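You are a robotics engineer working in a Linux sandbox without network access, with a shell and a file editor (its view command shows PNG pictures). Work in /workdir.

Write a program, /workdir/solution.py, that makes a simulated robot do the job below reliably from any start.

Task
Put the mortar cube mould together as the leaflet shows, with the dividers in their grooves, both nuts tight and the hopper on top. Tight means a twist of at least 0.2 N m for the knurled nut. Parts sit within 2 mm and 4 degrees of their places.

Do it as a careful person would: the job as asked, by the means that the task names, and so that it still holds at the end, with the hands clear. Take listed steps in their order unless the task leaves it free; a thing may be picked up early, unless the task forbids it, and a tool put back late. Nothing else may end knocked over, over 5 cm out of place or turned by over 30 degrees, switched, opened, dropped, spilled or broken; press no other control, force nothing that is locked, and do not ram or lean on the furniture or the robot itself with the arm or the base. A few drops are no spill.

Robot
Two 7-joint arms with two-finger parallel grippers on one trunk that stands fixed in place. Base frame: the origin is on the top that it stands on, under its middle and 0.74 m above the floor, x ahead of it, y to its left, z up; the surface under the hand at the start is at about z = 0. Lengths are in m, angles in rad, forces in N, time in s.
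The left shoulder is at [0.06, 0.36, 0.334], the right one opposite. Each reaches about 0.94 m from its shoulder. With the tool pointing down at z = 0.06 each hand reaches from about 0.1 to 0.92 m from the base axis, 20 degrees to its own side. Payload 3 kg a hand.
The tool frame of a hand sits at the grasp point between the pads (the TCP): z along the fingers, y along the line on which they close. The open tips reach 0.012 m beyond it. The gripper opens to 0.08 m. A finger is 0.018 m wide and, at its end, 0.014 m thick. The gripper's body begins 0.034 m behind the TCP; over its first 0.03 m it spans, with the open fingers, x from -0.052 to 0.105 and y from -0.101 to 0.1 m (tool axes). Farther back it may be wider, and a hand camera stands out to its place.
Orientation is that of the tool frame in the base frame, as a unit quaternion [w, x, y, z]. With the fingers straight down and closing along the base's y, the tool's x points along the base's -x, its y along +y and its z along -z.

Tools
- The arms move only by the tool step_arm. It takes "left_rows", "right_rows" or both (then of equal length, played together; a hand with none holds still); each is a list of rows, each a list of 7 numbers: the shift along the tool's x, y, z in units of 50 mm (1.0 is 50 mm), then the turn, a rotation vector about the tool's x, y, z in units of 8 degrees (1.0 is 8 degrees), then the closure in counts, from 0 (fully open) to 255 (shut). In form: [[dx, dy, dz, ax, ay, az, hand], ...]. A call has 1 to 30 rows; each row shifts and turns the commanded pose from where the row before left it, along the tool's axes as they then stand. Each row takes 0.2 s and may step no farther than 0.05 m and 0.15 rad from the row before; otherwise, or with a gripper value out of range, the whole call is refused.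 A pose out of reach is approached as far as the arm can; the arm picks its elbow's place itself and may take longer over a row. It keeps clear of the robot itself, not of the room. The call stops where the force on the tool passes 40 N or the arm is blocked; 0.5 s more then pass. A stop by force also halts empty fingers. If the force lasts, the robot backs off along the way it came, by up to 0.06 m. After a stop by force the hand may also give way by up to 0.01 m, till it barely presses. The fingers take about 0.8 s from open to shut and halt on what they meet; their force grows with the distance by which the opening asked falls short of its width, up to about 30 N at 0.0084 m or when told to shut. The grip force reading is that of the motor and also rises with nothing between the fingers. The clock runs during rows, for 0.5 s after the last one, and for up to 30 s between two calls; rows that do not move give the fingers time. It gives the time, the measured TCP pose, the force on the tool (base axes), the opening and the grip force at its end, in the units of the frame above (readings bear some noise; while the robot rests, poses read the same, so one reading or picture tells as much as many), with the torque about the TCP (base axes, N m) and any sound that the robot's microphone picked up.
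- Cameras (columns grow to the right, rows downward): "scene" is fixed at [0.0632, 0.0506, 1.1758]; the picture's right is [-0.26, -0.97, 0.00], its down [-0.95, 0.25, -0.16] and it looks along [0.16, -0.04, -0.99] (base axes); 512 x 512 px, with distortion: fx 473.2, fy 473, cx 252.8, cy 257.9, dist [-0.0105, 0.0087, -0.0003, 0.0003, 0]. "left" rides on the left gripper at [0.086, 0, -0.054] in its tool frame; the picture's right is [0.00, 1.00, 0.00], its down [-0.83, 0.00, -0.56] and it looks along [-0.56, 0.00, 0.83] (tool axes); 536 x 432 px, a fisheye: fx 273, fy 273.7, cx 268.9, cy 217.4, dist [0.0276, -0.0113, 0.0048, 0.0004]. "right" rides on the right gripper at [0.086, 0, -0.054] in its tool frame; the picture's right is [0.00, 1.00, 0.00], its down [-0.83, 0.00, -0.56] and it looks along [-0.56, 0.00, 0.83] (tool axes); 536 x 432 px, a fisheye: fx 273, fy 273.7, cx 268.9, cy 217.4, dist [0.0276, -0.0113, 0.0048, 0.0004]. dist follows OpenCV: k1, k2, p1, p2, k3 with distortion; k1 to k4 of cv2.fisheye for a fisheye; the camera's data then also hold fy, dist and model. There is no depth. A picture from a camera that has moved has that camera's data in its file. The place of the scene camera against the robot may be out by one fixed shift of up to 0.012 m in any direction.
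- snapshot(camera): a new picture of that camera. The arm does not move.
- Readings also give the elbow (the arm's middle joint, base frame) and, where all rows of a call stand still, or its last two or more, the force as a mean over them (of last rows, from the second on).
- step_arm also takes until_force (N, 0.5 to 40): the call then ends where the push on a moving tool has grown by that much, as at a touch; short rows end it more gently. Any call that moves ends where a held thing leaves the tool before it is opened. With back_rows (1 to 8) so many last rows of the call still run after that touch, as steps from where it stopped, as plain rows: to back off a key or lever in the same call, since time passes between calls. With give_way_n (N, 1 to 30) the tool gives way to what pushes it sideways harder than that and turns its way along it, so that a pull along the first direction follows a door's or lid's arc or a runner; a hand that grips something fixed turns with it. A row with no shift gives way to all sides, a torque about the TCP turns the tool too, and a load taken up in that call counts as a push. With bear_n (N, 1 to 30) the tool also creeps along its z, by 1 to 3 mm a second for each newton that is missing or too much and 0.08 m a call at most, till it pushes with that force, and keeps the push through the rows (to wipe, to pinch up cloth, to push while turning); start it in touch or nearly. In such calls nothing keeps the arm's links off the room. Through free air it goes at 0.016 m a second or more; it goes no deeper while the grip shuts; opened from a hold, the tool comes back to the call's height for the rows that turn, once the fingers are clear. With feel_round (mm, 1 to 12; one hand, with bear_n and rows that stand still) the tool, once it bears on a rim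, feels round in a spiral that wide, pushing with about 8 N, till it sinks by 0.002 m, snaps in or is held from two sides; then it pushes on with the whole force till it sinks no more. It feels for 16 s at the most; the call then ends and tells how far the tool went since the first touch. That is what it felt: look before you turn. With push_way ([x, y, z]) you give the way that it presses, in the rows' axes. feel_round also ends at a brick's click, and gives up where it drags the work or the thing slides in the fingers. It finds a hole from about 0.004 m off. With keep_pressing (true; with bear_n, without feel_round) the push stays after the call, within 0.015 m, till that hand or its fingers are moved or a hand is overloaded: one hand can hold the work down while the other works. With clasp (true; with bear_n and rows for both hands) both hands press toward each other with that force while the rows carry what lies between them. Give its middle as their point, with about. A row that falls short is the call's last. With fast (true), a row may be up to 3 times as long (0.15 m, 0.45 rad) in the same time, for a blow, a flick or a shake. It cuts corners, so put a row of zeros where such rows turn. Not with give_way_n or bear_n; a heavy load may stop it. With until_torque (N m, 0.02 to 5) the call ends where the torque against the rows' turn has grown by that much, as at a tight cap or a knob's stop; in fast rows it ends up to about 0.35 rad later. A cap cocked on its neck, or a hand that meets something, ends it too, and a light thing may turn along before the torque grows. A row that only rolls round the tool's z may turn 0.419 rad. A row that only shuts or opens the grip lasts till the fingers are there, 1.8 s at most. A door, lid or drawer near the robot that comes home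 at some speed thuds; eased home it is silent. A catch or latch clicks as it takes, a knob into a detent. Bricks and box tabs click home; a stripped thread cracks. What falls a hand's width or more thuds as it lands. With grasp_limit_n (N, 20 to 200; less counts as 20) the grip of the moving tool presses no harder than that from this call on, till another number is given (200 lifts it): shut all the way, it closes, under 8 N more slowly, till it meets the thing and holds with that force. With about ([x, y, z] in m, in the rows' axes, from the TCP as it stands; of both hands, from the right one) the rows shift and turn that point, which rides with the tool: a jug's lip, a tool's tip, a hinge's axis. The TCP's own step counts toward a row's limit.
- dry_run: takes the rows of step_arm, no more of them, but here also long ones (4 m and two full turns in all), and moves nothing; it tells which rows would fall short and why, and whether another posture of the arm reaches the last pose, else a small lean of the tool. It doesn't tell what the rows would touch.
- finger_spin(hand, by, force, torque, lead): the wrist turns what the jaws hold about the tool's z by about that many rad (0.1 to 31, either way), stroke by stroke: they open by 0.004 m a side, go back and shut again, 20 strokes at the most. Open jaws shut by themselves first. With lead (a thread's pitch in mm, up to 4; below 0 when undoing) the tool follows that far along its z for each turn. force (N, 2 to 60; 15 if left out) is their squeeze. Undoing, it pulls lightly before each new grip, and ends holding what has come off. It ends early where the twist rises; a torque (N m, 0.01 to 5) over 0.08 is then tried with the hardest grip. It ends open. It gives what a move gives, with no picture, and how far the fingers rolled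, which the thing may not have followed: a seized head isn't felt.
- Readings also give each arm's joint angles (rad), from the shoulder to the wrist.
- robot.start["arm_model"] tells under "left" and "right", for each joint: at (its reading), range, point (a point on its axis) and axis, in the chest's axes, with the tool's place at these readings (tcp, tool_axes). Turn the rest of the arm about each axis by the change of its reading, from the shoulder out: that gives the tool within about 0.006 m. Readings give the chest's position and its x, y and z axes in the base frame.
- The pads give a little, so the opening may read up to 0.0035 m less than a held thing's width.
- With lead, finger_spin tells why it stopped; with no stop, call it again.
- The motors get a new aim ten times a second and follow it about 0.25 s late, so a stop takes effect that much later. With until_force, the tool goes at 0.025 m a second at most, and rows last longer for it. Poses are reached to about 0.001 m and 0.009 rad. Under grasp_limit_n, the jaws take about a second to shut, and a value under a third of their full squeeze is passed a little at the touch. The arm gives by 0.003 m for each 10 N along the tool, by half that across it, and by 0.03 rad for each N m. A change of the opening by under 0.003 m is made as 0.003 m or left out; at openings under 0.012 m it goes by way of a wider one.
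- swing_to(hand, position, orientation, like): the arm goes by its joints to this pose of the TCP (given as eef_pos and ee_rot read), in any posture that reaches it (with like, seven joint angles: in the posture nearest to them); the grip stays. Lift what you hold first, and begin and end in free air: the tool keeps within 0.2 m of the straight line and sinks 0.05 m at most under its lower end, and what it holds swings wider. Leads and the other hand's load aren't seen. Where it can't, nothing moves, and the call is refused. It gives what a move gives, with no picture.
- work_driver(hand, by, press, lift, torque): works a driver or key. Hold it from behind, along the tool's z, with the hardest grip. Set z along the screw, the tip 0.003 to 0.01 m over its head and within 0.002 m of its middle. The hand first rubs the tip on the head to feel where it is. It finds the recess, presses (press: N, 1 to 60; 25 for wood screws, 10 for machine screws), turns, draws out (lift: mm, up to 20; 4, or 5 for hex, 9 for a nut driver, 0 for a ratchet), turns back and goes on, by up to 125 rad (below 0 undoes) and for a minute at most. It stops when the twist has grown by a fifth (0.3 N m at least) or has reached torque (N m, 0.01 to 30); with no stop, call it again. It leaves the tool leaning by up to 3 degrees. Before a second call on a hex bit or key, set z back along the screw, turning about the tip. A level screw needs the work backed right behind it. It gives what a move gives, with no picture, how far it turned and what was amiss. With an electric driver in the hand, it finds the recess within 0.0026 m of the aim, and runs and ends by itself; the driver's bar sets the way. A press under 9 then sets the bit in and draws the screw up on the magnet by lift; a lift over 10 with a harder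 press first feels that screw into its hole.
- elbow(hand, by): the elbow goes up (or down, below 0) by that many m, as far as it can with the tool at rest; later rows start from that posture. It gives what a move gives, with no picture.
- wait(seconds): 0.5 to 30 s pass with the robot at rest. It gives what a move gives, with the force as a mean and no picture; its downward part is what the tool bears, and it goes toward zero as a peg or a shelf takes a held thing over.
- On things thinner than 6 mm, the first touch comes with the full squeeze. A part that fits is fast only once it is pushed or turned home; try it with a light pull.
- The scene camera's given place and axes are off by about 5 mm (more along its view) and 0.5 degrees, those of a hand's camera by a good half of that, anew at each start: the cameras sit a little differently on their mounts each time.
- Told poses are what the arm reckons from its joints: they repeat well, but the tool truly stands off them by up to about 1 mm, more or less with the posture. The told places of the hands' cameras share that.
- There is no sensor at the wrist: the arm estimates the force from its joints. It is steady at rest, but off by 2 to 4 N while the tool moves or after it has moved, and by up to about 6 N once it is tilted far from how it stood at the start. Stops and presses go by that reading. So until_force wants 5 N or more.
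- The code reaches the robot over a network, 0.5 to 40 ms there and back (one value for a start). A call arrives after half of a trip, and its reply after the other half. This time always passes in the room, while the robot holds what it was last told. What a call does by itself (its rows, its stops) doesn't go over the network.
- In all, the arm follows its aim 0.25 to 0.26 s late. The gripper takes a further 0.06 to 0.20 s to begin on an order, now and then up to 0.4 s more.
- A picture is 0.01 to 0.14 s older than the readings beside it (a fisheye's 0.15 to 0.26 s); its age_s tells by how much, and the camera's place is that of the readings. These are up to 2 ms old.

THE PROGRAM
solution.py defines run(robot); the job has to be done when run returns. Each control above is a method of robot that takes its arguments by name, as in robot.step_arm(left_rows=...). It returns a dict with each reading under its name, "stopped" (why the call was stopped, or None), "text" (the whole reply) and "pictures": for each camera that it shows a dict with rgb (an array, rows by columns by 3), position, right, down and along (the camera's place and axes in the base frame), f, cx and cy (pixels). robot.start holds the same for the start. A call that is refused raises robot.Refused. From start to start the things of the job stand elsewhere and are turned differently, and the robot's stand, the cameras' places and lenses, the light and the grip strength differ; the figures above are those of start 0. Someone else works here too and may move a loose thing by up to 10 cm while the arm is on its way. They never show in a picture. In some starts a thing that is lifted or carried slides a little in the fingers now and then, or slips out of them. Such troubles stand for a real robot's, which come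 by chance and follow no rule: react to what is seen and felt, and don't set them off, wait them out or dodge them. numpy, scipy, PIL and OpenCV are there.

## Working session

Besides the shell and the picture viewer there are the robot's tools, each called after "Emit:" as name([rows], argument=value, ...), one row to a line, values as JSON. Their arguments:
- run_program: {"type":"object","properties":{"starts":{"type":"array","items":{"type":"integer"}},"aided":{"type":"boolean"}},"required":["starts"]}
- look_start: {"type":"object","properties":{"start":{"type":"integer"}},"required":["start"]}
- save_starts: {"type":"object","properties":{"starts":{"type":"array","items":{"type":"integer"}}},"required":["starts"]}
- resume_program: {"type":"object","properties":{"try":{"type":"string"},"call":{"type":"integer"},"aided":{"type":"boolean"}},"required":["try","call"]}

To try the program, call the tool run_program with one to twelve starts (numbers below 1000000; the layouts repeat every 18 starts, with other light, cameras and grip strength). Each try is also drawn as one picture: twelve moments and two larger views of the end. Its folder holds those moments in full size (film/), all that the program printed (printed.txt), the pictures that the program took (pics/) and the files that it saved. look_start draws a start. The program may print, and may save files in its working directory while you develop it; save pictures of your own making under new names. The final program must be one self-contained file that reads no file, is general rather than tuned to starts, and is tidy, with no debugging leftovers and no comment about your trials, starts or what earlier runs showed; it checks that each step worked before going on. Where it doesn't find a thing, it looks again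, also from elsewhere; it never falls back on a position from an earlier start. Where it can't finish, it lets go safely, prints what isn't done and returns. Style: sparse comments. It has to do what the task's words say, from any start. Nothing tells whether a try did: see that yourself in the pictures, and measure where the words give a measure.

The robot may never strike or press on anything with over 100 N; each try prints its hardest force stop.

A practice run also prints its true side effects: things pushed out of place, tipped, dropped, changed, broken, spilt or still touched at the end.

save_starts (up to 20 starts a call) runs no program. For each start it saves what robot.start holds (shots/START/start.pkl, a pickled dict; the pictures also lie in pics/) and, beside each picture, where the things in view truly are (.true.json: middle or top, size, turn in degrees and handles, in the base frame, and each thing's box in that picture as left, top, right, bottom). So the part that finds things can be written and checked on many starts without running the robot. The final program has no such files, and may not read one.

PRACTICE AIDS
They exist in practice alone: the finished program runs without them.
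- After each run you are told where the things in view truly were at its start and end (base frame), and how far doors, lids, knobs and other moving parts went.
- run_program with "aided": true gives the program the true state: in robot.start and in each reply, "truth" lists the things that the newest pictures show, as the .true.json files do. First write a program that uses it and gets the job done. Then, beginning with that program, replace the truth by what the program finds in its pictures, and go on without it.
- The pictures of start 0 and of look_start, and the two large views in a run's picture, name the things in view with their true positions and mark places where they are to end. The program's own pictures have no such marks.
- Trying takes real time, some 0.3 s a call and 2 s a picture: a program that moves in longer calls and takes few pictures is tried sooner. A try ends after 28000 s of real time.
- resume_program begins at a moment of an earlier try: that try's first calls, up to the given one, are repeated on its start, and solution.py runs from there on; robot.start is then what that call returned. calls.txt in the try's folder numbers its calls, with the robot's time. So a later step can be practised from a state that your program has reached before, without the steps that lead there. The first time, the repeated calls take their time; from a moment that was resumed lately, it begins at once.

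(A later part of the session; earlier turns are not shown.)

```bash
cd /workdir && cat src/f_plan.py
```

```text
# ---------------------------------------------------------------- where and how to take hold

JAW_ROOM = np.array([21, 11]) * MM


class Grasp:
    """A tool pose in a part's frame. Fingers that close askew turn the part square to them."""

    def __init__(self, cost, width, rest, x, y, tips, yaw, pitch, skew=0):
        a, s = pitch * DEG, skew * DEG
        z = tips + 12 * np.cos(a) + 9 * abs(np.sin(a))
        self.cost, self.width, self.skew = cost + (pitch / 22) ** 2 + abs(skew) / 8, width * MM, skew
        self.pose, self.held = (inv(rest) @ flat(x * MM, y * MM, z * MM, turn) @ DOWN @ pitched(a)
                                for turn in (yaw * DEG + s, yaw * DEG))
        self.jaws = (width / np.cos(s) + 18 * abs(np.tan(s))) * MM + JAW_ROOM


def along(*offsets):
    return [((x / 36) ** 2, x, 0, yaw) for x in {*offsets, *(-x for x in offsets)} for yaw in (0, 180)]


def by_cost(items):
    return sorted(items, key=lambda item: item.cost)


FETCH_PITCHES = (0, 10, -10, 20, -20, 26, -26, 32, -32, 45, 55, 65)


class Part:
    """How a kind of part is gripped and put in, in mm and degrees; mouth is the height at which it first touches.

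    Grasps that are not steady enough to fit the part serve to fetch it out to a better place."""

    def __init__(self, kind, width, tips, mouth, places, pitches, more_places=(), twins=(0, 180), skews=(0,)):
        self.kind, self.mouth, self.rise = kind, mouth * MM, (mouth + 35) * MM
        self.twins = [flat(0, 0, 0, yaw * DEG) for yaw in twins]
        self.grasps = by_cost(Grasp(cost, width, np.eye(4), x, y, tips, yaw, pitch)
                              for (cost, x, y, yaw), pitch in itertools.product(places, pitches))
        self.fetches = by_cost(Grasp(cost, width, np.eye(4), x, y, tips, yaw, pitch, skew) for (cost, x, y, yaw), pitch, skew
                               in itertools.product([*places, *more_places], FETCH_PITCHES, skews))

    def turns_left(self, pose):
        upright = pose[2, 2] > 0.7 or pose[2, 2] < -0.7 and self.kind in REVERSIBLE
        return 0 if upright else 1 if abs(pose[2, 0]) > 0.7 else 2

    def righting(self, pose):
        """Grasps for a part that is not upright, each with a cost and a way to stand it down.

        It gets a quarter turn about the closing line, onto its foot or else onto its end; failing that it is only carried."""
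        rest = resting(self.kind, pose)
        boxes = np.sort(apply(rest, SHAPES[self.kind].bounds()), axis=1) / MM
        size = np.ptp(boxes, axis=(0, 1))
        quarter = 72 if self.kind == "nut" else 90
        options = []
        for yaw, pitch, turn in itertools.product((0, 90, 180, 270), (0, 15, -15, 26, -26, 38, -38, 45, -45),
                                                  (0, quarter, -quarter)):
            axes = [1, 0] if yaw % 180 else [0, 1]
            length, width = size[axes]
            goal = frame(R=rot(flat(0, 0, 0, yaw * DEG)[:3, 1] * turn * DEG)) @ rest
            goal = grounded(self.kind, shifted(goal, -apply(goal, SHAPES[self.kind].extent()[0].mean(0))))
            if width > 56 or abs(pitch + turn) > 64 or turn and self.turns_left(goal) >= self.turns_left(rest):
                continue
            for offset in {0, *(side * max(length / 2 - inset, 0) for side in (1, -1) for inset in (1.5, 5, 14, 24))}:
                beside = np.maximum(boxes[:, 0, axes[0]] - offset, offset - boxes[:, 1, axes[0]])
                gripped, grazed = (boxes[beside < reach, :, axes[1]] for reach in (4, 15))
                x, y = np.array([offset, (gripped.min() + gripped.max()) / 2])[axes]
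                for tips in {max(1.5, size[2] - depth) for depth in (20, 30) if len(gripped) == len(grazed)}:
                    grasp = Grasp(0, np.ptp(gripped), rest, x, y, tips, yaw, pitch)
                    shaky = (offset / 80) ** 2 + 3 / (length / 2 - abs(offset)) + (tips - max(1.5, size[2] - 30)) / 8
                    if lowest(hand_boxes(grasp.jaws[0]), np.array([rest, goal]) @ grasp.pose).min() > MM:
                        slant = (pitch ** 2 + (pitch + turn) ** 2) / 50 ** 2
                        options.append((shaky + slant + 7 * self.turns_left(goal) + 3 * (not turn), grasp, goal))
        return sorted(options, key=lambda option: option[0])


ROUND = range(0, 360, 45)
SKEWS = (0, 25, -25, 45, -45)
PARTS = {part.kind: part for part in (
    Part("middle wall", 14, 22, STUD_TOP - PLATE, along(0, 24, 46), (0, 10, -10, 20, 32), along(64, 84, 98), skews=SKEWS),
    Part("side wall", 14, 20, DOWEL_TOP - PLATE, along(0, 24, 46), (0, 10, -10, 20, 32), along(64, 84, 98), (0,), SKEWS),
    Part("divider", 7.7, 24, WALL_HEIGHT, along(0), (0, 10, -10, 20, -20, 32, 42), along(12)),
    Part("clamp bar", 20, 9.8, STUD_TOP - PLATE - WALL_HEIGHT, along(0, 25), (0, 10, 20, 32), along(42, 58), skews=SKEWS),
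    Part("nut", 26.4, 2.5, 11, [(0, 0, 0, yaw) for yaw in ROUND], (0, 20, 32),
         [(0.1, 0, 0, yaw + more) for yaw in ROUND for more in (15, 30)], ROUND),
    Part("hopper", 3, 14, 28, [(0, 0, y, yaw) for y in (48.5, -48.5) for yaw in (0, 180)], (0, 10, 20, -10)))}
# Pushes along x: with the shut fingers, or with the rear finger of the open hand as a hook.
PUSHES = by_cost(Grasp(6 * (yaw % 90 > 0) + width / 20, width, np.eye(4), width / 2 * abs(np.sin(yaw * DEG)),
                       -width / 2 * np.cos(yaw % 180 * DEG), 0, yaw, pitch) for width in (0, 76)
                 for yaw in range(0, 360, 30) for pitch in (0, 20, -20, 32, -32, 45, 55) if not width or 50 < yaw % 180 < 130)
ROUND_NUT = 0.042
NUT_PROUD = 0.006


def seat(x, y, z, yaw=0):
    return flat(x * MM, y * MM, z * MM, yaw * DEG)


TOP = PLATE + WALL_HEIGHT
NUT_SEAT, PITCH, TIGHT = (TOP + 10) * MM, 1 * MM, 0.27
STEPS = [("middle wall", [seat(0, 0, PLATE)]),
         ("side wall", [seat(0, DOWEL_Y, PLATE, 180), seat(0, -DOWEL_Y, PLATE)]),
         ("divider", [seat(x, DOWEL_Y / 2, PLATE, 90) for x in GROOVES]),
         ("divider", [seat(x, -DOWEL_Y / 2, PLATE, 90) for x in GROOVES]),
         ("clamp bar", [seat(x, 0, TOP - 8, 90) for x in (STUD_X, -STUD_X)]),
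         ("nut", [seat(x, 0, TOP + 10) for x in (STUD_X, -STUD_X)]),
         ("hopper", [seat(0, 0, TOP - 7)])]


def passing(path, step=0.015):
    return np.array([between(A, B, s) for A, B in zip(path, path[1:])
                     for s in np.linspace(0, 1, int(apart(A, B)[0] / step) + 2)])


def cramp(points):
    """How near points lie to the pedestals and the mast, or to what is behind them."""
    near = sum(np.maximum(r - np.hypot(np.maximum(points[..., 0] - x, 0), points[..., 1] - y), 0) ** 1.5
               for x, y, r in ((0.05, 0.36, 0.33), (0.05, -0.36, 0.33), (0, 0, 0.2)))
    return near + 0.2 * np.maximum(0.3 - points[..., 0], 0)


class Reach:
    """How an arm gets to a tool pose at a part and away again: the cost, the opening, the way and the posture at its end."""

    def __init__(self, room, kind, pose):
        self.room, self.kind, self.pose = room, kind, pose
        self.own = Obstacles()
        self.own.add(SHAPES[kind].bounds(), pose, 0.001)
        self.cost = np.inf
        self.tool = self.opening = self.way = self.q = self.shift = None

    def put(self, grasp, rise):
        self.tool = self.pose @ grasp.held
        return self.weigh([(0, [(0, 0, rise)])], grasp.width + JAW_ROOM, (self.kind, inv(grasp.held)))

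    def pick(self, grasp, limit):
        self.tool, load = self.pose @ grasp.pose, (self.kind, inv(grasp.held))
        if grasp.skew:
            turning = np.array([between(self.pose @ grasp.held, self.tool, s) for s in np.linspace(0, 1, 6)])
            if np.diff(np.minimum(self.room.load_gap(turning, load), 0.003)).min() < -MM / 2:
                return self
        return self.weigh(self.exits(load), grasp.jaws, load, limit)

    def push(self, tool, opening, shift, limit):
        self.tool, self.shift = tool, shift
        beyond = [shifted(tool, shift + (0, 0, 0.046)), shifted(tool, shift)]
        return self.weigh(self.exits(None), [opening], None, limit, beyond)

    def exits(self, load):
        """Ways to free air as (cost, shifts), the plain one first. The first shift takes the fingers clear of the part."""
        lifts = np.outer(np.arange(0.01, 0.07, 0.002), unit((0, 0, 1) - self.tool[2, 1] * self.tool[:3, 1]))
        clear = self.own.to_boxes(finger_boxes(0), np.array([shifted(self.tool, lift) for lift in lifts])) > 0.005
        lift = lifts[np.argmax(clear) if load and clear.any() else 18]
        over = lift + (0, 0, max(0.046 - lift[2], 0.001))
        ways = [(0, [lift, over + (0, 0, 0.04)])]
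        for length, a in itertools.product((0.06, 0.13, 0.2), np.radians((0, 30, -30, 60, -60, 90, -90))):
            out = over + (length * np.cos(a), length * np.sin(a), 0.003)
            ways.append((0.4 + 5 * length, [lift, over, out, out + (0, 0, 0.037)]))
        for cost, way in ways:
            gaps = self.room.load_gap(passing(self.path(way)), load) if load else [0]
            if min(gaps) >= min(gaps[0] - 1.5 * MM, 0):
                yield cost, way

    def path(self, way):
        return [self.tool] + [shifted(self.tool, step) for step in way]

    def weigh(self, ways, openings, load, limit=np.inf, beyond=()):
        room, tool = self.room, self.tool
        distance = np.linalg.norm(tool[:2, 3] - room.arm.chain.shoulder[:2])
        if not 0.1 < distance < 0.93 or room.hand_gap(tool[None], openings[-1])[0] < 0:
            return self
        least = room.posture([tool], load)[0] + room.arm.misgiving(tool)
        for detour, way in ways if least < limit else ():
            if least + detour >= min(self.cost, limit):
                break
            path = [*beyond, *self.path(way)]
            tools = passing(path)
            body = self.own.to_boxes(HAND, passing(self.path(way))).min() + 0.004
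            gaps = [min(room.hand_gap(tools, jaws).min(), body) for jaws in openings]
            costs = [0.3 * i + 150 * max(0.006 - gap, 0) if gap > 0 else np.inf for i, gap in enumerate(gaps)]
            strain, q = room.posture(path, load, room.arm.q) if np.isfinite(min(costs)) else (np.inf, None)
            if q is not None:
                hemmed = 250 * max(SWING_MARGIN - room.swing_gap(q[None], openings[0], load)[0], 0) * (len(way) > 1)
                cost = min(costs) + strain + detour + hemmed + room.arm.misgiving(tool)
                if cost < self.cost:
                    self.cost, self.opening, self.way, self.q = cost, openings[np.argmin(costs)], way, q
        return self


class Sweep:
    """How far the open hand has to turn back round a nut, and the stroke that it can then make."""

    def __init__(self, room, tool, q, most=3.9):
        self.room, self.tool, self.q = room, tool, q
        ahead = self.free(-1, most)
        self.back = self.free(1, most - ahead)
        self.stroke = ahead + self.back

    def free(self, way, most):
        q, chain = self.q, self.room.arm.chain
        for angle in np.arange(0.15, most + 0.01, 0.15):
            T, slack = spun(self.tool, way * angle), min(0.3, chain.slack(q).ravel()[6])
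            q, ok = chain.follow(q, T)
            rolled = chain.slack(self.q - way * angle * chain.mirror[1])[6]
            stuck = not ok[0] or chain.slack(q)[0, 6] < slack or rolled < 0.05 or self.room.strain(q)[0] > 4
            if stuck or self.room.hand_gap(T[None], ROUND_NUT)[0] < 0:
                return angle - 0.15
        return most


class Plan:
    """Which arm takes which thing how, and to which seat or else to which place on the bench."""

    def __init__(self, cost, arm, thing, grasp, pick, put, seat=None, place=None):
        self.cost, self.arm, self.thing, self.grasp = cost, arm, thing, grasp
        self.pick, self.put, self.seat, self.place = pick, put, seat, place


def pushed(level, contact, way, length, radius):
    """The poses that a thing takes while a point of it is pushed along; its friction acts at about the radius."""
    poses = [level]
    for _ in range(round(length / 0.005)):
        lever = np.cross((0, 0, 1), poses[-1][:3, :3] @ contact)
        turn = 0.005 * lever @ way / (radius ** 2 + lever @ lever)
        poses.append(shifted(spun(poses[-1], turn), 0.005 * way - turn * lever))
    return np.array(poses)


def shove_plan(job, thing, origin=None):
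    """A push that slides a thing to where the hands have more room, never toward the robot.

    With an origin, the thing has to stay close to that pose."""
    rest = resting(thing.kind, thing.pose)
    level = levelled(thing.pose @ inv(rest), 0)
    half = np.ptp(apply(rest, thing.shape.extent()[0]), axis=0) / 2
    corners = np.c_[rectangle(*half[:2]), np.zeros(4)]
    contacts = [flat(0, 0, 0, side * np.pi / 2) @ frame((-half[side % 2], offset, min(half[2] / 2, 5 * MM)))
                for side in range(4) for offset in {end * (half[1 - side % 2] - 0.005) for end in (0, 1, -1)}]
    if thing is job.base:
        contacts += [seat(x, y, PLATE + 3.5, yaw) for x, y in rectangle(STUD_X, DOWEL_Y) for yaw in range(0, 360, 30)]
    rooms, options, best = [job.room(arm, thing) for arm in job.arms], [], None
    for contact, length in itertools.product(contacts, (0.015, 0.03, 0.045, 0.06, 0.09)):
        way = (level @ contact)[:3, 0]
        poses = pushed(level, contact[:3, 3], way, length, 0.6 * np.hypot(*half[:2]))
        gaps = rooms[0].all.to_boxes(thing.shape.bounds(), poses @ rest)
        gain = (cramp(apply(level, corners)) - cramp(apply(poses[-1], corners))).mean() + (gaps[-1] - gaps[0]) / 6
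        distance, angle = (0, 0) if origin is None else apart(origin, poses[-1] @ rest)
        free = gaps.min() >= min(gaps[0] - MM, 0.008 if thing is job.base else -0.003)
        if gain > 0.002 and free and way[0] > -0.3 and distance < 0.044 and angle < 22 * DEG:
            options.append((-300 * gain, level @ contact, length, poses[-1] @ rest))
    for cost, contact, length, end in sorted(options, key=lambda option: option[0]):
        for grasp, room in itertools.product(PUSHES, rooms):
            limit = (best.cost if best else 8) - cost - grasp.cost / 4
            if limit < 0:
                break
            reach, tool = Reach(room, thing.kind, thing.pose), contact @ grasp.pose
            tools = np.array([shifted(tool, -back * MM * contact[:3, 0]) for back in range(0, 40, 2)])
            clear = reach.own.to_boxes(finger_boxes(grasp.width), tools) > 2 * MM
            if clear.any() and reach.push(tools[clear][0], grasp.width, (length + 0.005) * contact[:3, 0], limit).cost < limit:
                best = Plan(cost + grasp.cost / 4 + reach.cost, room.arm, thing, grasp, reach, None, place=end)
    return best


def workable(job):
    """Whether a hand can get at every seat of the base."""
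    rooms = [Room(arm, [job.base] + job.all("leaflet"), other_q=PARK) for arm in job.arms]
    return all(any(Reach(room, kind, job.base.pose @ place).put(grasp, PARTS[kind].rise).cost < 4
                   for grasp in PARTS[kind].grasps for room in rooms) for kind, seats in STEPS for place in seats)


class Planner:
    """Chooses what to do next for one step of the leaflet."""

    def __init__(self, job, kind, seats, only=None, away_from=(np.inf, np.inf)):
        self.job, self.kind, self.part, self.away_from = job, kind, PARTS[kind], away_from
        self.seats = [place @ twin for place in seats for twin in self.part.twins]
        loose = [only] if only else [t for t in job.all(kind) if t.seat is None]
        self.loose = [t for t in loose if t.hand] or [t for t in loose if t.astray][:1] or loose
        self.rooms = {(arm, thing): job.room(arm, thing) for arm in job.arms for thing in self.loose}
        self.puts = {}

    def put(self, arm, thing, grasp):
        """The best seat for a grasp, and the reach for it."""
        if (arm, grasp) not in self.puts:
            reaches = [Reach(self.rooms[arm, thing], self.kind, self.job.base.pose @ place).put(grasp, self.part.rise)
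                       for place in self.seats]
            self.puts[arm, grasp] = min(zip(self.seats, reaches), key=lambda pair: pair[1].cost)
        return self.puts[arm, grasp]

    def direct(self, things, pose=None, limit=np.inf):
        best = None
        for grasp, thing, arm in itertools.product(self.part.grasps, things, self.job.arms):
            if grasp.cost + 0.3 > limit:
                break
            if (arm, grasp) in self.puts and grasp.cost + self.puts[arm, grasp][1].cost > limit:
                continue
            pick = Reach(self.rooms[arm, thing], self.kind, thing.pose if pose is None else pose)
            pick.pick(grasp, limit - grasp.cost)
            if grasp.cost + pick.cost < limit:
                place, put = self.put(arm, thing, grasp)
                if grasp.cost + pick.cost + put.cost < limit:
                    limit = grasp.cost + pick.cost + put.cost
                    best = Plan(limit, arm, thing, grasp, pick, put, seat=place)
        return best

    def places(self, arm, thing, grasp, goal, near):
        """Free places on the bench, roomy and near ones first, where a grasp can stand the thing as goal says."""
        room = self.rooms[arm, thing]
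        spots = np.array([flat(x, y, 0, yaw * DEG) for x in np.arange(0.16, 0.6, 0.04)
                          for y in np.arange(-0.64, 0.65, 0.04) for yaw in ROUND])
        tall = np.sort(apply(goal, SHAPES[self.kind].extent()), axis=1) * (1, 1, 3)
        spots = spots[np.linalg.norm(spots[:, :2, 3] - self.away_from, axis=1) > 0.3]
        spots = spots[room.all.to_boxes(tall, spots) > 0.022]
        spots = spots[room.hand_gap(spots @ goal @ grasp.held, grasp.width + 0.02) > 0]
        xy = spots[:, :2, 3]
        turned = 1 - (spots @ goal @ grasp.held)[:, :3, 1] @ near[:3, 1]
        order = np.argsort(20 * cramp(xy) + np.linalg.norm(xy - near[:2, 3], axis=1) + 0.07 * turned)
        for place in spots[order[:300]] @ goal:
            put = Reach(room, self.kind, place).put(grasp, 0.06)
            if put.cost < 2.5:
                yield place, put

    def picks(self, thing, pose, limit=np.inf):
        """The best ways to take up a part that lies at the pose: (cost, arm, thing, grasp, goal, reach)."""
        picks = []
        options = ([(grasp.cost / 2, grasp, np.eye(4)) for grasp in self.part.fetches] if tilt_of(pose) < 0.8
                   else self.part.righting(pose))
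        for (cost, grasp, goal), arm in itertools.product(options, self.job.arms):
            if cost > limit:
                break
            pick = Reach(self.rooms[arm, thing], self.kind, pose).pick(grasp, limit - cost)
            if cost + pick.cost < limit:
                picks.append((cost + pick.cost, arm, thing, grasp, goal, pick))
                limit = min(limit, cost + pick.cost + 1.5)
        return picks

    def fetch(self, limit):
        """A plan that takes a part to a place from where it can be fitted, or that helps to right it."""
        picks = [pick for thing in self.loose for pick in self.picks(thing, thing.pose, limit - 3)]
        for cost, arm, thing, grasp, goal, pick in sorted(picks, key=lambda p: p[0])[:5]:
            left = self.part.turns_left(goal)
            for tries, (place, put) in enumerate(itertools.islice(self.places(arm, thing, grasp, goal, pick.tool), 12)):
                enough = 3 + tries ** 2 / 6
                if (self.picks(thing, place, min(7 * left - 6 + enough, 7 * left + 2)) if left else
                        self.direct([thing], righted(self.kind, settled(self.kind, place)), min(limit - cost, enough))):
                    return Plan(cost, arm, thing, grasp, pick, put, place=place)
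        return None

    def onward(self, thing, to_seat):
        """A plan for a thing that is in the hand, as it lies there."""
        arm, grasp = thing.hand, copy.copy(self.part.grasps[0])
        grasp.held, grasp.width = inv(thing.pose), arm.opening
        if to_seat:
            place, put = self.put(arm, thing, grasp)
            if put.cost < 12:
                return Plan(put.cost, arm, thing, grasp, None, put, seat=place)
        for goal in (np.eye(4), resting(self.kind, arm.pose @ thing.pose)):
            for place, put in self.places(arm, thing, grasp, goal, arm.pose) if (goal @ grasp.held)[2, 2] < -0.4 else ():
                return Plan(put.cost, arm, thing, grasp, None, put, place=place)
        return None

    def clearing(self, thing):
        """A plan that takes away a loose part that lies close to the thing."""
        edges = cKDTree(apply(thing.pose, thing.shape.points))
        gaps = {t: edges.query(apply(t.pose, t.shape.points))[0].min() for t in self.job.things
                if t.kind in PARTS and t.kind != "divider" and t.seat is None and t is not thing}
        for other in sorted(gaps, key=gaps.get):
            plan = gaps[other] < 0.1 and Planner(self.job, other.kind, dict(STEPS)[other.kind], other, thing.xy).fetch(np.inf)
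            if plan:
                return plan
        return None

    def best(self):
        if self.loose[0].hand:
            return self.onward(self.loose[0], not self.loose[0].astray)
        plan = self.direct([t for t in self.loose if tilt_of(t.pose) < 0.1])
        if plan and plan.cost < 7:
            return plan
        plan = self.fetch(plan.cost - 1 if plan else np.inf) or plan
        return plan or self.clearing(self.loose[0]) or shove_plan(self.job, self.loose[0])
```

```bash
cd /workdir && cat src/c_viewhunt.py
```

```text
# ---------------------------------------------------------------- finding a part that may lie any way

MATERIALS = {"middle wall": "bright steel", "side wall": "bright steel", "divider": "bright brass", "nut": "brass",
             "clamp bar": "red", "hopper": "blue", "base": "steel", "rack": "wood"}
FLAT_KINDS = ("base", "rack")
ANY_WAY = np.array([3 * MM] * 3 + [6 * DEG] * 3)
QUARTER_TURNS = Rotation.create_group("O").as_matrix()
BINS = 12


def direction_bins(v):
    return np.rint(np.arctan2(v[..., 1], v[..., 0]) * BINS / np.pi).astype(int) % BINS


def stray_edges(view, known):
    """For each direction, how far every pixel is from an edge that none of the known things explains."""
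    dx, dy = (cv2.Sobel(view.smooth, cv2.CV_32F, *order) for order in ((1, 0), (0, 1)))
    edges = (cv2.Canny(dx.astype(np.int16), dy.astype(np.int16), 22, 45, L2gradient=True) > 0) & (view.free > 0)
    across = 0.5 * np.angle(sum(cv2.blur(t.sum(2), (3, 3)) * k for t, k in ((dx * dx - dy * dy, 1), (dx * dy, 2j))))
    maps = np.array([~edges | (np.abs(wrap(across + np.pi / 2 - k * np.pi / BINS, np.pi)) > 0.33) for k in range(BINS)])
    maps = maps.astype(np.uint8)
    for thing in known:
        e = Edges(view, thing, known, 0, 0)
        for uv, k in zip(np.rint(e.uv).astype(int).tolist(), direction_bins(e.normal) + BINS // 2):
            for near in (-1, 0, 1):
                cv2.circle(maps[(k + near) % BINS], uv, 2, 1, -1)
    return np.array([cv2.distanceTransform(m, cv2.DIST_L2, 3) for m in maps])


class Hunt:
    """Breeds poses of a part, starting where its colour shows, till they fit the stray edges of several views."""

    def __init__(self, views, thing, known, centre, reach=0.2):
        self.views, self.kind, self.known, self.shape = views, thing.kind, known, thing.shape
        self.random = np.random.default_rng(0)
        self.maps = [stray_edges(view, known) for view in views]
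        self.middle = self.shape.extent()[0].mean(0)
        self.corner = np.r_[centre - reach, 0]
        self.heights = self.height_map(2 * reach)
        self.open, self.seeds = self.colour_seeds(2 * reach)
        self.sights = cKDTree(unit(self.random.normal(size=(300, 3))))
        self.points, self.tangents, self.lengths = (np.array(column) for column in zip(*map(self.aspect, self.sights.data)))
        self.hull = self.shape.points[::len(self.shape.points) // 60 + 1] - self.middle

    def height_map(self, size):
        heights = np.zeros((int(size / MM),) * 2, np.float32)
        boxes = [apply(t.pose, list(itertools.product(*box.T))) for t in self.known if not t.hand
                 for box in (t.shape.extent() if t.kind == "leaflet" else t.shape.boxes)]
        for corners in sorted(boxes, key=lambda corners: corners[:, 2].max()):
            outline = cv2.convexHull(np.rint((corners - self.corner)[:, 1::-1] / MM).astype(np.int32))
            cv2.fillConvexPoly(heights, outline, corners[:, 2].max())
        return cv2.erode(heights, np.ones((5, 5)))

    def colour_seeds(self, size):
        """Which cells of the space each view looks into, and the cells in which all see the part's colour."""
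        cells = (int(size / CELL),) * 2 + (int(0.1 / CELL),)
        P = self.corner + (np.indices(cells).reshape(3, -1).T + 0.5) * CELL
        free = np.flatnonzero(P[:, 2] > self.lookup(self.heights, P, MM))
        seen, colour = np.zeros((len(self.views), len(P)), bool), np.zeros(len(P))
        for view, shown in zip(self.views, seen):
            i = free[view.shows(P[free])]
            for thing in self.known:
                near = np.flatnonzero(hidden_by(thing.shape.extent(), view.place(thing), view.eye, P[i], 0))
                i = np.delete(i, near[hidden_by(thing.shape.boxes, view.place(thing), view.eye, P[i[near]], 0)])
            u, v = view.project(P[i]).astype(int).T
            shown[i] = True
            colour[i] += shade(MATERIALS[self.kind], np.log((view.rgb + 4) / (view.bench + 4)))[v, u]
        odds = (colour / (seen.sum(0) + 1)) ** 6 + 1e-12
        return seen.reshape(-1, *cells), P[self.random.choice(len(P), 40000, p=odds / odds.sum())]

    def aspect(self, sight):
        """Some of the edge points seen from a direction, their tangents, and the length that each stands for."""
        shape, eye = self.shape, self.middle + 0.3 * sight
        points = shape.outline_from(eye)
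        weight = ~hidden_by(shape.boxes, np.eye(4), eye, points) * np.linalg.norm(np.cross(shape.tangents, sight), axis=1)
        some = np.searchsorted(np.cumsum(weight), (np.arange(36) + 0.5) / 36 * weight.sum())
        return points[some] - self.middle, shape.tangents[some], weight.sum() / len(points) / 36

    def lookup(self, table, P, cell):
        index = np.clip(((P - self.corner) / cell).astype(int)[..., :table.ndim], 0, np.array(table.shape) - 1)
        return table[tuple(np.moveaxis(index, -1, 0))]

    def clearance(self, R, p):
        P = self.hull @ R.transpose(0, 2, 1) + p[:, None]
        return P[..., 2] - self.lookup(self.heights, P, MM)

    def score(self, R, p, blur):
        gaps = self.clearance(R, p)
        total = -60 * np.clip(-gaps - blur / 2, 0, 0.01).mean(1) - 2 * np.maximum(gaps.min(1) - blur, 0)
        for view, maps, seen in zip(self.views, self.maps, self.open):
            k = self.sights.query(unit(np.einsum("ni,nij->nj", view.eye - p, R)))[1]
            P = self.points[k] @ R.transpose(0, 2, 1) + p[:, None]
            uv = view.project(P)
            bins = direction_bins(view.project(P + MM * self.tangents[k] @ R.transpose(0, 2, 1)) - uv)
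            u, v = np.moveaxis(np.clip(np.rint(uv).astype(int), 0, np.array(maps.shape[:0:-1]) - 1), -1, 0)
            match = 1 / (1 + (np.minimum(maps[bins, v, u], 99) * MM / blur) ** 2) - 0.3
            total += (match * self.lookup(seen, P, CELL)).sum(1) * self.lengths[k] / len(self.views)
        return total

    def poses(self):
        random, n = self.random, len(self.seeds)
        size = np.ptp(self.shape.extent()[0], axis=0)
        radii = np.sqrt(size @ size - size ** 2) / 2.5
        steady = QUARTER_TURNS[np.abs(QUARTER_TURNS[:, 2]) @ size < 0.05]
        if self.kind in FLAT_KINDS:
            steady, radii[:2] = np.eye(3)[None], np.inf
        lean = random.normal(size=(n, 3)) * np.minimum(0.015 / radii, 0.5) * (random.random((n, 1)) < 0.6)
        R = turns(2, random.uniform(0, 7, n)) @ random.choice(steady, n) @ Rotation.from_rotvec(lean).as_matrix()
        boxes = random.choice(self.shape.boxes, n)
        p = self.seeds - np.einsum("nij,nj->ni", R, random.uniform(boxes[:, 0], boxes[:, 1]) - self.middle)
        p[:, 2] -= self.clearance(R, p).min(1)
        score = np.concatenate([self.score(R[k:k + 4000], p[k:k + 4000], 4 * MM) for k in range(0, n, 4000)])
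        for count, blur in zip(np.geomspace(400, 12, 28).astype(int), np.geomspace(4 * MM, 1.2 * MM, 28)):
            order = np.argsort(-score)[:3000]
            corners = np.c_[p[order], (R[order] * size).reshape(-1, 9) / 2]
            twins = cKDTree(corners).query_pairs(2.5 * blur, output_type="ndarray")[:, 1]
            parents = np.repeat(np.delete(order, twins)[:count], 20)
            steps = random.normal(size=(len(parents), 6)) * random.exponential(blur / 2, (len(parents), 1))
            steps *= random.random(steps.shape) < 0.6
            turn = Rotation.from_rotvec(steps[:, 3:] / radii).as_matrix()
            steps[::20], turn[::20], turn[1::20] = 0, np.eye(3), random.choice(steady, len(parents) // 20)
            R, p = R[parents] @ turn, p[parents] + np.einsum("nij,nj->ni", R[parents], steps[:, :3])
            score = self.score(R, p, blur)
            best = score.reshape(-1, 20).argmax(1) + np.arange(0, len(score), 20)
            R, p, score = R[best], p[best], score[best]
        return [frame(p[k] - R[k] @ self.middle, R[k]) for k in np.argsort(-score)]

    def worth(self, thing):
        fit(self.views, [(thing, ANY_WAY)], self.known)
        edges = [Edges(view, thing, self.known, 2.5, 0) for view in self.views]
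        return sum(e.length @ (e.found() - 0.5) for e in edges if len(e))

    def best(self):
        """The pose that fits best, also when the part is turned over, and how well the views bear it out."""
        found = max((Thing(self.kind, pose, self.shape) for pose in self.poses()[:4]), key=self.worth)
        size = np.ptp(self.shape.extent()[0], axis=0)
        alike = [frame(self.middle - R @ self.middle, R) for R in QUARTER_TURNS
                 if np.abs(np.abs(R) @ size - size).max() < 0.006 and (R[2, 2] > 0.9 or self.kind not in FLAT_KINDS)]
        found = max((Thing(self.kind, found.pose @ turn, self.shape) for turn in alike), key=self.worth)
        share, length = support(self.views, found, self.known)
        sunk = -np.median(self.clearance(found.pose[None, :3, :3], apply(found.pose, [self.middle])))
        pose = settled(self.kind, found.pose)
        if apart(pose, found.pose)[1] * np.median(size) > 1.8 * MM or apart(pose, found.pose)[1] * size.max() > 4 * MM:
            pose = found.pose
        elif apart(pose, grounded(self.kind, pose))[0] < 2.5 * MM:
            pose = grounded(self.kind, pose)
        return righted(self.kind, pose), share * (length > 150 and sunk < 0)
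```

```bash
cd /workdir && cat src/g_job.py | head -c 29000
```

```text
# ---------------------------------------------------------------- the job

STATIONS = [[(0.28, 0.60, 34), (0.42, 0.42, 10), (0.45, 0.10, 10), (0.26, 0.12, 34)],
            [(0.22, 0.64, 20), (0.40, 0.58, 20), (0.38, 0.27, 25), (0.36, 0.02, 25), (0.22, 0.10, 20)]]
IN_VIEW = np.array([2 * MM, 2 * MM, 1 * MM, 0.25 * DEG, 0.25 * DEG, 0.7 * DEG])
IN_SEAT = np.array([2 * MM, 2 * MM, 1 * MM, 1 * DEG, 1 * DEG, 1 * DEG])
CAMERA_PLACE, CAMERA_WAY = np.array([0.086, 0, -0.054]), np.array([-0.56, 0, 0.83])
PROBES = ((0, 0), (0, 0), (1.2, 0), (-1.2, 0), (0, 0.8), (0, -0.8), (2.4, 0), (-2.4, 0))
IN_PLAY = np.array([0.3 * MM, 0.3 * MM, 0, 0, 0, 0.15 * DEG])


class Job:
    def __init__(self, robot):
        readings = dict(robot.start)
        self.arms = [Arm(robot, readings, hand) for hand in HANDS]
        self.arms[0].other, self.arms[1].other = self.arms[::-1]
        self.things = []
        self.floor = 0.27
        self.busy, self.goal = self.arms[0], np.eye(4)

    def all(self, kind):
        return [t for t in self.things if t.kind == kind]

    @property
    def base(self):
        return self.all("base")[0]

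    def room(self, arm, without=None, parked=True):
        return Room(arm, [t for t in self.things if t is not without], self.floor, PARK if parked else None)

    def park(self, arm):
        if np.abs(arm.q - PARK).max() > 0.12:
            arm.travel(PARK, self.room(arm, parked=False))

    def go(self, arm, q):
        self.park(arm.other)
        arm.travel(q, self.room(arm, parked=False))

    def bring(self, arm, tool):
        """Takes the hand to a pose in free air, if it can get there."""
        room = self.room(arm)
        q = room.posture([tool], arm.load, arm.q)[1]
        if q is None or room.hand_gap(tool[None], arm.opening)[0] < 0.01:
            return False
        try:
            self.go(arm, q)
        except Blocked:
            return False
        return True

    # ------------------------------------------------------------ looking round

    def survey(self):
        for arm in self.arms:
            arm.move(raised(arm.aim, max(0.0, 0.36 - arm.aim[2, 3])))
        self.things, views = [], {arm: [] for arm in self.arms}
        for stations in STATIONS:
            if not (self.all("base") and self.all("leaflet")) or len(self.wanting()) > 2:
                self.count(self.overview(stations, views))
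        if not (self.all("base") and self.all("leaflet")):
            raise Trouble("the base and the leaflet were not both found")
        self.floor = 0.0
        for arm in self.arms[::-1]:
            views[arm] += self.spin_views(arm)
        for arm in self.arms:
            rough_trim(views[arm], [t for t in self.things if t.kind not in ("leaflet", "rack", "hopper")],
                       self.all("leaflet")[0])
        self.things = []
        self.count(sum(views.values(), []))
        for stations in STATIONS[::-1]:
            if self.wanting():
                self.count(self.overview(stations, views))
        if self.wanting():
            raise Trouble("not found: " + ", ".join(self.wanting()))
        every = sum(views.values(), [])
        for arm in self.arms:
            copies = [Thing(t.kind, t.pose) for t in self.things]
            fit(views[arm], [(t, ON_BENCH) for t in copies if t.kind != "leaflet"], copies, TRIM, (2, 1.5, 1, 1))
        for thing in self.things:
            lay_on(steepest(every, thing, 3), thing, self.things, 2 * MM, 2 * DEG)
        self.sort_walls(every)

    def overview(self, stations, views):
        """Adds pictures from high over the bench to each arm's views, and returns the new ones."""
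        fresh = []
        for arm in self.arms:
            side = np.sign(arm.chain.shoulder[1])
            for x, y, pitch in stations:
                if self.bring(arm, flat(x, side * y, 0.34) @ DOWN @ pitched(pitch * DEG)):
                    fresh.append(arm.look())
                    views[arm].append(fresh[-1])
            if not views[arm]:
                raise Trouble(f"the {arm.hand} arm cannot look over the bench")
            arm.bench[:] = bench_colour(views[arm][:len(stations)])
        return fresh

    def wanting(self):
        return [kind for kind, number in KIT.items() if len(self.all(kind)) < number]

    def count(self, views):
        for kind in self.wanting():
            self.things += spot(kind, views, BENCH, self.things, KIT[kind] - len(self.all(kind)))

    def spin_views(self, arm):
        """Pictures from beside the base with only the last joint turned, which show how the camera is mounted."""
        base, room = self.base.pose, self.room(arm)
        out = base[:3, 1] * np.sign(base[:2, 1] @ (arm.chain.shoulder[:2] / 3 - base[:2, 3]))
        for centre in (base[:3, 3] + 0.13 * out, base[:3, 3] + 0.08 * out, base[:3, 3], (0.3, 0, 0)):
            q = room.posture([flat(*centre[:2], 0.19) @ DOWN], near=arm.q)[1]
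            if q is None:
                continue
            postures = np.c_[np.tile(q[:6], (13, 1)), np.linspace(-3.1, 1.55, 13)]
            if min(room.arm_gap(postures).min(), room.hand_gap(arm.chain.tools(postures), OPEN).min()) > 0.01:
                views = []
                for q in postures[::4] if arm.q[6] < -0.8 else postures[::-4]:
                    self.go(arm, q)
                    views.append(arm.look())
                return views
        return []

    def sort_walls(self, views):
        walls = self.all("wall")
        grooves = [tell_wall(steepest(views, wall, 3), wall) for wall in walls]
        middle = np.argmax([g.min() / max(g.max(), 1) for g in grooves])
        for k, wall in enumerate(walls):
            wall.kind = "middle wall" if k == middle else "side wall"
            wall.shape = SHAPES[wall.kind]
            wall.pose = wall.pose if grooves[k][0] > grooves[k][1] else wall.pose @ HALF_TURN

    def make_room(self, origin):
        """Slides the base a little if it stands so near the robot that the hands could not work on it."""
        for _ in range(4):
            plan = None if workable(self) else shove_plan(self, self.base, origin)
            if plan is None:
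                return
            self.shove(plan)

    def find_label(self):
        """Turns the base's frame so that the label is on its -y face."""
        faces = sorted((self.base.pose, self.base.pose @ HALF_TURN), key=lambda T: -T[:2, 1] @ T[:2, 3])
        arms = sorted(self.arms, key=lambda arm: np.linalg.norm(arm.chain.shoulder[:2] - self.base.xy))
        for face, (pitch, y), turn, arm in itertools.product(faces, ((-20, -0.09), (0, -0.07)), (90, 120, 60), arms):
            if self.bring(arm, face @ flat(0, y, 0.12, turn * DEG) @ DOWN @ pitched(pitch * DEG)):
                view = arm.look()
                self.confirm(view, self.base)
                face = self.base.pose if face[:2, 0] @ self.base.pose[:2, 0] > 0 else self.base.pose @ HALF_TURN
                contrast = label_contrast(view, face, [t for t in self.things if t is not self.base])
                if contrast is not None:
                    self.base.pose = face if contrast > 1.45 else face @ HALF_TURN
                    return

    # ------------------------------------------------------------ finding again

    def glances(self, point, distance=0.27):
        """Pictures of a point, first from above and then from all round, by whichever hand gets there."""
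        eyes = []
        while True:
            options = []
            for arm, yaw, pitch in itertools.product(self.arms, ROUND, (34, 10, -8)):
                tool = flat(0, 0, 0, yaw * DEG) @ DOWN @ pitched(pitch * DEG)
                eye = point - distance * tool[:3, :3] @ CAMERA_WAY
                tool[:3, 3] = eye - tool[:3, :3] @ CAMERA_PLACE
                stale = sum(np.exp(-np.linalg.norm(eye - old) / 0.1) for old in eyes)
                options.append((8 * stale + (34 - pitch) / 40 + 3 * bool(arm.held) + (arm is not self.busy)
                                + abs(wrap(yaw_of(tool) - yaw_of(arm.pose))) / 3
                                + 8 * max(0, np.linalg.norm(tool[:2, 3] - arm.chain.shoulder[:2]) - 0.65), arm, tool))
            arm = next((arm for cost, arm, tool in sorted(options, key=lambda o: o[0]) if cost < 12 and self.bring(arm, tool)), None)
            if arm is None:
                return
            view = arm.look()
            eyes.append(view.eye)
            yield view

    def hunt(self, thing):
        """Finds a thing that was moved or has fallen: round its last place, then ever farther off."""
        spots = [np.array((x, y)) for x in (0.16, 0.44) for y in np.arange(-0.56, 0.6, 0.28)]
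        for centre in [thing.xy.copy()] + sorted(spots, key=lambda xy: np.linalg.norm(xy - thing.xy)):
            views = list(itertools.islice(self.glances(np.r_[centre, 0.02]), 5))
            if len(views) < 2:
                continue
            for other in self.things:
                if other.kind != "leaflet" and not other.hand and other.seat is None:
                    share, length = support(views, other, self.things)
                    other.lost |= share < 0.3 and length > 300 and np.linalg.norm(other.xy - centre) < 0.15
            for other in self.things:
                if other.lost:
                    self.find_again(views, other, centre)
            if not thing.lost:
                return
        raise Lost(f"the {thing.kind} was not found again")

    def find_again(self, views, thing, centre):
        riders = [t for t in self.things if t.seat is not None and thing is self.base]
        known = [t for t in self.things if not t.lost and t not in riders]
        pose, share = Hunt(views, self.mould() if riders else thing, known, centre).best()
        if share < 0.5:
            return
        if thing.kind in FLAT_KINDS:
            pose = levelled(min((pose, pose @ HALF_TURN), key=lambda T: apart(T, thing.pose)[1]), 0)
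        if apart(pose, thing.pose)[0] < 2.5 * MM:
            thing.need *= 0.7
        thing.pose, thing.lost = pose, False
        if thing is self.base:
            self.move_mould(pose)
        elif thing.kind in PARTS:
            thing.seat = self.seat_of(thing)
            thing.astray = thing.seat is None

    def seat_of(self, thing):
        """The seat in which a part is found to sit, if any; a nut may stand proud of it."""
        there = inv(self.base.pose) @ thing.pose
        for place, twin in itertools.product([s for kind, seats in STEPS for s in seats if kind == thing.kind],
                                             PARTS[thing.kind].twins):
            distance, angle = apart(there, place @ twin)
            proud = there[2, 3] - place[2, 3]
            if thing.kind != "nut" and distance < 2.2 * MM and angle < 7 * DEG:
                return place @ twin
            if thing.kind == "nut" and apart(there, raised(place, proud))[0] < 2.5 * MM and abs(proud) < 0.008:
                return raised(place, max(proud, 0))
        return None

    def recover(self, trouble):
        for arm in self.arms:
            arm.back_out()
        if not isinstance(trouble, (Slid, Missing)):
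            self.busy.mishaps.append(self.goal)
        for thing in self.things:
            if thing.lost:
                self.hunt(thing)

    # ------------------------------------------------------------ taking

    def confirm(self, view, thing):
        """Makes sure that a thing still lies where it did, as far as the view shows it, and refines its place."""
        trials = [Thing(thing.kind, thing.pose) for _ in range(2)]
        others = [t for t in self.things if t is not thing]
        if support([view], thing, others)[1] < 60:
            return
        fit([view], [(trials[0], ON_BENCH * (1, 1, 1, 1, 1, thing.kind != "nut"))], others)
        lay_on([view], trials[1], others, 4 * MM, 3 * DEG)
        poses = [trial.pose for trial in trials]
        for trial in trials:
            fit([view], [(trial, IN_VIEW / 2)], others, widths=(1.5,))
        shares = [support([view], trial, others)[0] for trial in trials]
        if max(shares) < thing.need:
            raise Missing(thing)
        thing.pose = poses[np.argmax(shares)]

    def feel(self, view, plan):
        thing = plan.thing
        if feel(view, thing, self.things) < 0.3:
            thing.astray = True
            raise Slid(f"the {thing.kind} has shifted in the fingers")
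        change = six(thing.pose @ plan.grasp.held)
        if np.linalg.norm(change[:3]) > 4 * MM or abs(change[4]) > 3 * DEG:
            raise Slid(f"the {thing.kind} has slid in the fingers")

    def start(self, arm, reach):
        self.busy, self.goal = arm, reach.tool
        self.go(arm, reach.q)
        arm.way_out = [shifted(reach.tool, step) for step in reach.way]

    def take(self, plan):
        arm, thing, grasp, pick = plan.arm, plan.thing, plan.grasp, plan.pick
        self.busy, self.goal = arm, max(pick, plan.put, key=lambda reach: reach.cost).tool
        if not Route(self.room(arm, thing), (pick.q, plan.put.q), grasp.width, (thing.kind, inv(grasp.held))).find():
            raise Trouble(f"no free way for the {thing.kind}")
        self.start(arm, pick)
        arm.grip(pick.opening)
        for steps in (pick.way[-2::-1], [(0, 0, 0)]):
            self.confirm(arm.look(), thing)
            arm.approach(*[shifted(thing.pose @ grasp.pose, step) for step in steps])
        self.confirm(arm.look(), thing)
        miss = six(inv(arm.pose) @ thing.pose @ grasp.pose)
        arm.grip(0)
        if not max(grasp.width - 3.5 * MM, 1.5 * MM) < arm.opening < grasp.width + 3 * MM:
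            arm.grip(pick.opening)
            arm.mishaps.append(pick.tool)
            raise Missing(thing, "was missed by the fingers")
        arm.hold(thing, nudge(miss * (1, 0, 1, 0, 1, 0)) @ inv(grasp.held))
        thing.astray = False
        feel(arm.look(), thing, self.things)
        arm.move(*[shifted(arm.aim, step) for step in pick.way])
        arm.way_out = []

    def set_down(self, plan):
        arm, thing = plan.arm, plan.thing
        self.start(arm, plan.put)
        for height in (0.02, -0.004):
            feel(arm.look(), thing, self.things)
            touched = arm.move(raised(plan.place @ inv(thing.pose), height), step=0.01, until_force=9)
            if touched:
                break
        place = shifted(plan.place, (arm.pose @ thing.pose - plan.place)[:3, 3])
        self.let_go(plan, righted(thing.kind, grounded(thing.kind, settled(thing.kind, place))))
        thing.astray = True
        self.confirm(arm.look(), thing)

    def shove(self, plan):
        arm, thing, reach = plan.arm, plan.thing, plan.pick
        tool = inv(thing.pose) @ reach.tool
        self.start(arm, reach)
        self.confirm(arm.look(), thing)
        before = thing.pose
        arm.grip(reach.opening)
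        arm.approach(*arm.way_out[-2::-1], before @ tool)
        end = shifted(arm.aim, reach.shift)
        arm.move(end, step=0.004)
        arm.move(shifted(arm.aim, -min(0.004 + apart(end, arm.pose)[0], 0.015) * unit(reach.shift)), step=0.004)
        arm.aim = arm.pose
        arm.back_out()
        arm.grip(OPEN / 2)
        thing.pose, thing.lost = plan.place, True
        self.hunt(thing)
        if apart(before, thing.pose)[0] < 0.004:
            raise Trouble(f"the {thing.kind} does not slide")

    def let_go(self, plan, pose):
        plan.arm.release(pose)
        plan.arm.grip(plan.put.opening)
        plan.arm.back_out()

    # ------------------------------------------------------------ putting in

    def mould(self):
        shape = Shape()
        for thing in self.things:
            if thing is self.base or thing.seat is not None:
                shape.join(thing.shape, inv(self.base.pose) @ thing.pose)
        return Thing("base", self.base.pose, shape)

    def move_mould(self, pose):
        self.base.pose = pose
        for thing in self.things:
            if thing.seat is not None:
                thing.pose = pose @ thing.seat

    def sight(self, view, kind, place):
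        """Where a view shows a seat to be."""
        mould = self.mould()
        loose = [t for t in self.things if t is not self.base and t.seat is None]
        fit([view], [(mould, IN_VIEW)], loose, widths=(4, 2.5, 1.5, 1))
        if support([view], mould, loose)[0] < 0.8 * self.base.need:
            raise Missing(self.base)
        self.move_mould(levelled(mould.pose, 0))
        if kind != "divider":
            return mould.pose @ place
        shift = mould.pose @ inv(self.base.pose)
        copies = {t: Thing(t.kind, shift @ t.pose) for t in self.things if t is self.base or t.seat is not None}
        ends = []
        for wall, copy in copies.items():
            if "wall" in wall.kind and wall.seat[1, 3] * place[1, 3] >= 0:
                copy.pose = mould.pose @ wall.seat
                fit([view], [(copy, IN_PLAY)], loose + list(copies.values()), widths=(1.5, 1))
                end = (place[0, 3], place[1, 3] + np.sign(wall.seat[1, 3] - place[1, 3]) * 23 * MM, place[2, 3])
                ends.append(apply(inv(place) @ inv(mould.pose) @ copy.pose @ inv(wall.seat), end))
        (x0, y0, _), (x1, y1, _) = ends
        return mould.pose @ place @ flat((x0 + x1) / 2, (y0 + y1) / 2, 0, np.arctan((y1 - y0) / (x1 - x0)))

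    def line_up(self, plan):
        """The tool pose that would seat the held thing."""
        view = plan.arm.look()
        self.feel(view, plan)
        return self.sight(view, plan.thing.kind, plan.seat) @ inv(plan.thing.pose)

    def put_in(self, plan):
        arm, thing, mouth = plan.arm, plan.thing, PARTS[plan.thing.kind].mouth
        proud = NUT_PROUD * (thing.kind == "nut")
        self.start(arm, plan.put)
        for height in (0.01, 0.003):
            arm.approach(raised(self.line_up(plan), mouth + height))
        for x, y in PROBES:
            home = self.line_up(plan)
            home = shifted(home, levelled(home, 0)[:3, :2] @ (x * MM, y * MM))
            arm.move(raised(home, mouth - 0.004), step=0.002, until_force=7)
            if arm.pose[2, 3] - home[2, 3] < mouth - 0.002:
                arm.move(*[raised(home, proud + z * MM) for z in (3, 1.7, 0.4, -0.9, -2.2)], step=0.005, until_force=12)
            if arm.pose[2, 3] - home[2, 3] < min(proud + 3.5 * MM, (proud + mouth) / 2):
                break
            arm.move(raised(home, mouth + 0.003))
        else:
            thing.astray = True
            raise Trouble(f"the {thing.kind} does not go in")
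        thing.seat = raised(plan.seat, proud)
        self.let_go(plan, self.base.pose @ thing.seat)
        self.check_seat(arm.look(), thing)

    def check_seat(self, view, thing):
        self.sight(view, None, thing.seat)
        seen = Thing(thing.kind, thing.pose)
        others = [t for t in self.things if t is not thing]
        fit([view], [(seen, IN_SEAT)], others, widths=(4, 2.5, 1.5, 1))
        distance, angle = apart(thing.pose, seen.pose)
        if distance > 2 * MM or angle > 3 * DEG or support([view], seen, others)[0] < thing.need:
            raise Missing(thing, "does not seem to sit right")

    # ------------------------------------------------------------ tightening

    def level(self, view, nut):
        """Finds how high a nut stands on its stud."""
        self.sight(view, None, nut.seat)
        search([view], nut, self.things, grid(None, None, (4 * MM, 0.2 * MM), None, None, None), 16)
        fit([view], [(nut, np.array([0, 0, MM, 0, 0, 0]))], self.things, widths=(1.5, 1))
        nut.seat = inv(self.base.pose) @ nut.pose
        return nut.seat[2, 3]

    def tighten(self, nut):
        options = []
        for arm, grasp in itertools.product(self.arms, PARTS["nut"].grasps):
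            if grasp.cost < min([o[0] for o in options], default=np.inf):
                room = self.room(arm, nut)
                reach = Reach(room, "nut", raised(nut.pose, 0.001)).put(grasp, 0.045)
                if np.isfinite(reach.cost):
                    sweep = Sweep(room, reach.tool, arm.chain.follow(reach.q, reach.tool)[0][0])
                    far = np.abs(reach.q - arm.q).max()
                    options.append((grasp.cost + reach.cost + 8 / (sweep.stroke + 0.01) - 2 + far / 4, arm, grasp, reach))
        cost, arm, grasp, reach = min(options, key=lambda o: o[0], default=(np.inf,) * 4)
        if cost > 40:
            raise Trouble("no way to turn the nut")
        self.start(arm, reach)
        arm.grip(ROUND_NUT)
        self.level(arm.look(), nut)
        arm.approach(self.round_nut(nut, grasp))
        for _ in range(9):
            left = self.level(arm.look(), nut) - NUT_SEAT
            tool = frame(self.round_nut(nut, grasp)[:3, 3], arm.aim[:3, :3])
            sweep = Sweep(self.room(arm, nut), tool, arm.q)
            if sweep.stroke < 0.6:
                raise Trouble("no room to turn the nut")
            tool, by = spun(tool, sweep.back), np.clip(left / PITCH + 0.2, 0.5, 2.4) * 2 * np.pi
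            if left < 1.5 * MM and self.stroke(arm, nut, spun(tool, min(0, 0.6 - sweep.stroke)), 0.6, 4) > TIGHT:
                self.stroke(arm, nut, spun(tool, min(0, 1.2 - sweep.stroke)), min(sweep.stroke, 1.2))
                nut.tight = True
                return arm.back_out()
            strokes = int(np.ceil(by / sweep.stroke))
            for _ in range(strokes):
                self.stroke(arm, nut, tool, by / strokes)
        raise Trouble("the nut does not get tight")

    @staticmethod
    def round_nut(nut, grasp):
        """The tool pose for turning a nut, with the fingertips well above the clamp bar."""
        return raised(nut.pose, max(MM, 3.5 * MM + NUT_SEAT - nut.seat[2, 3])) @ grasp.pose

    def stroke(self, arm, nut, tool, by, steps=1):
        """Grips the nut, turns it on and lets go; returns the most twist that it bore after one of the steps."""
        arm.way_out = [raised(tool, 0.045)]
        back = wrap(yaw_of(tool) - yaw_of(arm.aim) - 2) + 2
        arm.approach(spun(tool, -back), spun(tool, -back / 2), tool, tool)
        arm.grip(0)
        if abs(arm.opening - PARTS["nut"].grasps[0].width) > 3 * MM:
            arm.grip(ROUND_NUT)
            raise Missing(nut, "is not on its stud")
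        tool, twists = frame((*arm.pose[:2, 3], tool[2, 3]), tool[:3, :3]), []
        for angles in np.linspace(0, by, 2 * steps + 1)[1:].reshape(-1, 2):
            stopped = arm.move(*[spun(raised(tool, -a * PITCH / 5), -a) for a in angles], until_torque=0.9)
            twists.append(arm.torque[2])
            if stopped:
                break
        arm.grip(ROUND_NUT)
        return max(twists) - arm.torque[2]

    # ------------------------------------------------------------ the leaflet's steps

    def vacant(self, seats):
        taken = [t.seat[:3, 3] for t in self.things if t.seat is not None]
        return [s for s in seats if all(np.linalg.norm(s[:3, 3] - p) > 0.009 for p in taken)]

    def advance(self):
        """Does the next piece of work, if there is any left, and returns its plan."""
        for nut in self.all("nut"):
            if nut.seat is not None and not nut.tight:
                self.tighten(nut)
        for kind, seats in STEPS:
            if self.vacant(seats):
                plan = Planner(self, kind, self.vacant(seats)).best()
                if plan is None:
                    raise Trouble(f"no way to move the {kind}")
                if plan.pick and plan.put:
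                    self.take(plan)
                (self.shove if plan.put is None else self.set_down if plan.seat is None else self.put_in)(plan)
                return plan
        return None

    def assemble(self):
        detours = 0
        for plan in iter(self.advance, None):
            detours = detours + 1 if plan.seat is None else 0
            if detours > 6:
                raise Trouble(f"the {plan.thing.kind} cannot be brought to its place")

    def persist(self, work, tries=8):
        """Takes up the work again after each setback, as long as that gets the mould any farther."""
        trouble, setbacks = None, []
        while True:
            try:
                if trouble:
                    self.recover(trouble)
                return work()
            except Trouble as error:
                trouble = error
                setbacks.append(sum(t.seat is not None for t in self.things))
                if isinstance(trouble, Lost) or setbacks.count(setbacks[-1]) >= tries:
                    raise

    def withdraw(self):
        """Puts down what is held and takes both hands clear."""
        for arm in self.arms:
            arm.back_out()
            if arm.held:
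                plan = Planner(self, arm.held.kind, []).onward(arm.held, False)
                if plan:
                    self.set_down(plan)
                else:
                    arm.way_out = [arm.aim]
                    arm.move(raised(arm.aim, -arm.aim[2, 3]), until_force=8)
                    arm.release(arm.pose @ arm.held.pose)
                    arm.grip(arm.opening + 0.012)
                    arm.back_out()
        for arm in self.arms:
            self.park(arm)

    def undone(self):
        left = [f"{kind} to fit" for kind, seats in STEPS for _ in self.vacant(seats)]
        left += ["nut to tighten"] * (2 - sum(nut.tight for nut in self.all("nut")))
        return ", ".join(f"{left.count(item)} x {item}" for item in dict.fromkeys(left))


def run(robot):
    job = Job(robot)
    try:
        job.persist(job.survey, 2)
        for work in (functools.partial(job.make_room, job.base.pose), job.find_label, job.assemble):
            job.persist(work)
        print("The mould is put together.")
    except Trouble as trouble:
        print(f"Stopped: {trouble}. Not done: {job.undone()}.")
    finally:
        job.things = [t for t in job.things if not t.lost or t.kind in FLAT_KINDS]
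        try:
            job.persist(job.withdraw, 3)
        except Trouble as trouble:
            print(f"The hands could not be taken all the way back: {trouble}.")
```

```bash
cd /workdir && cat src/g_job.py | tail -c +29001
```

```text
(no output)
```

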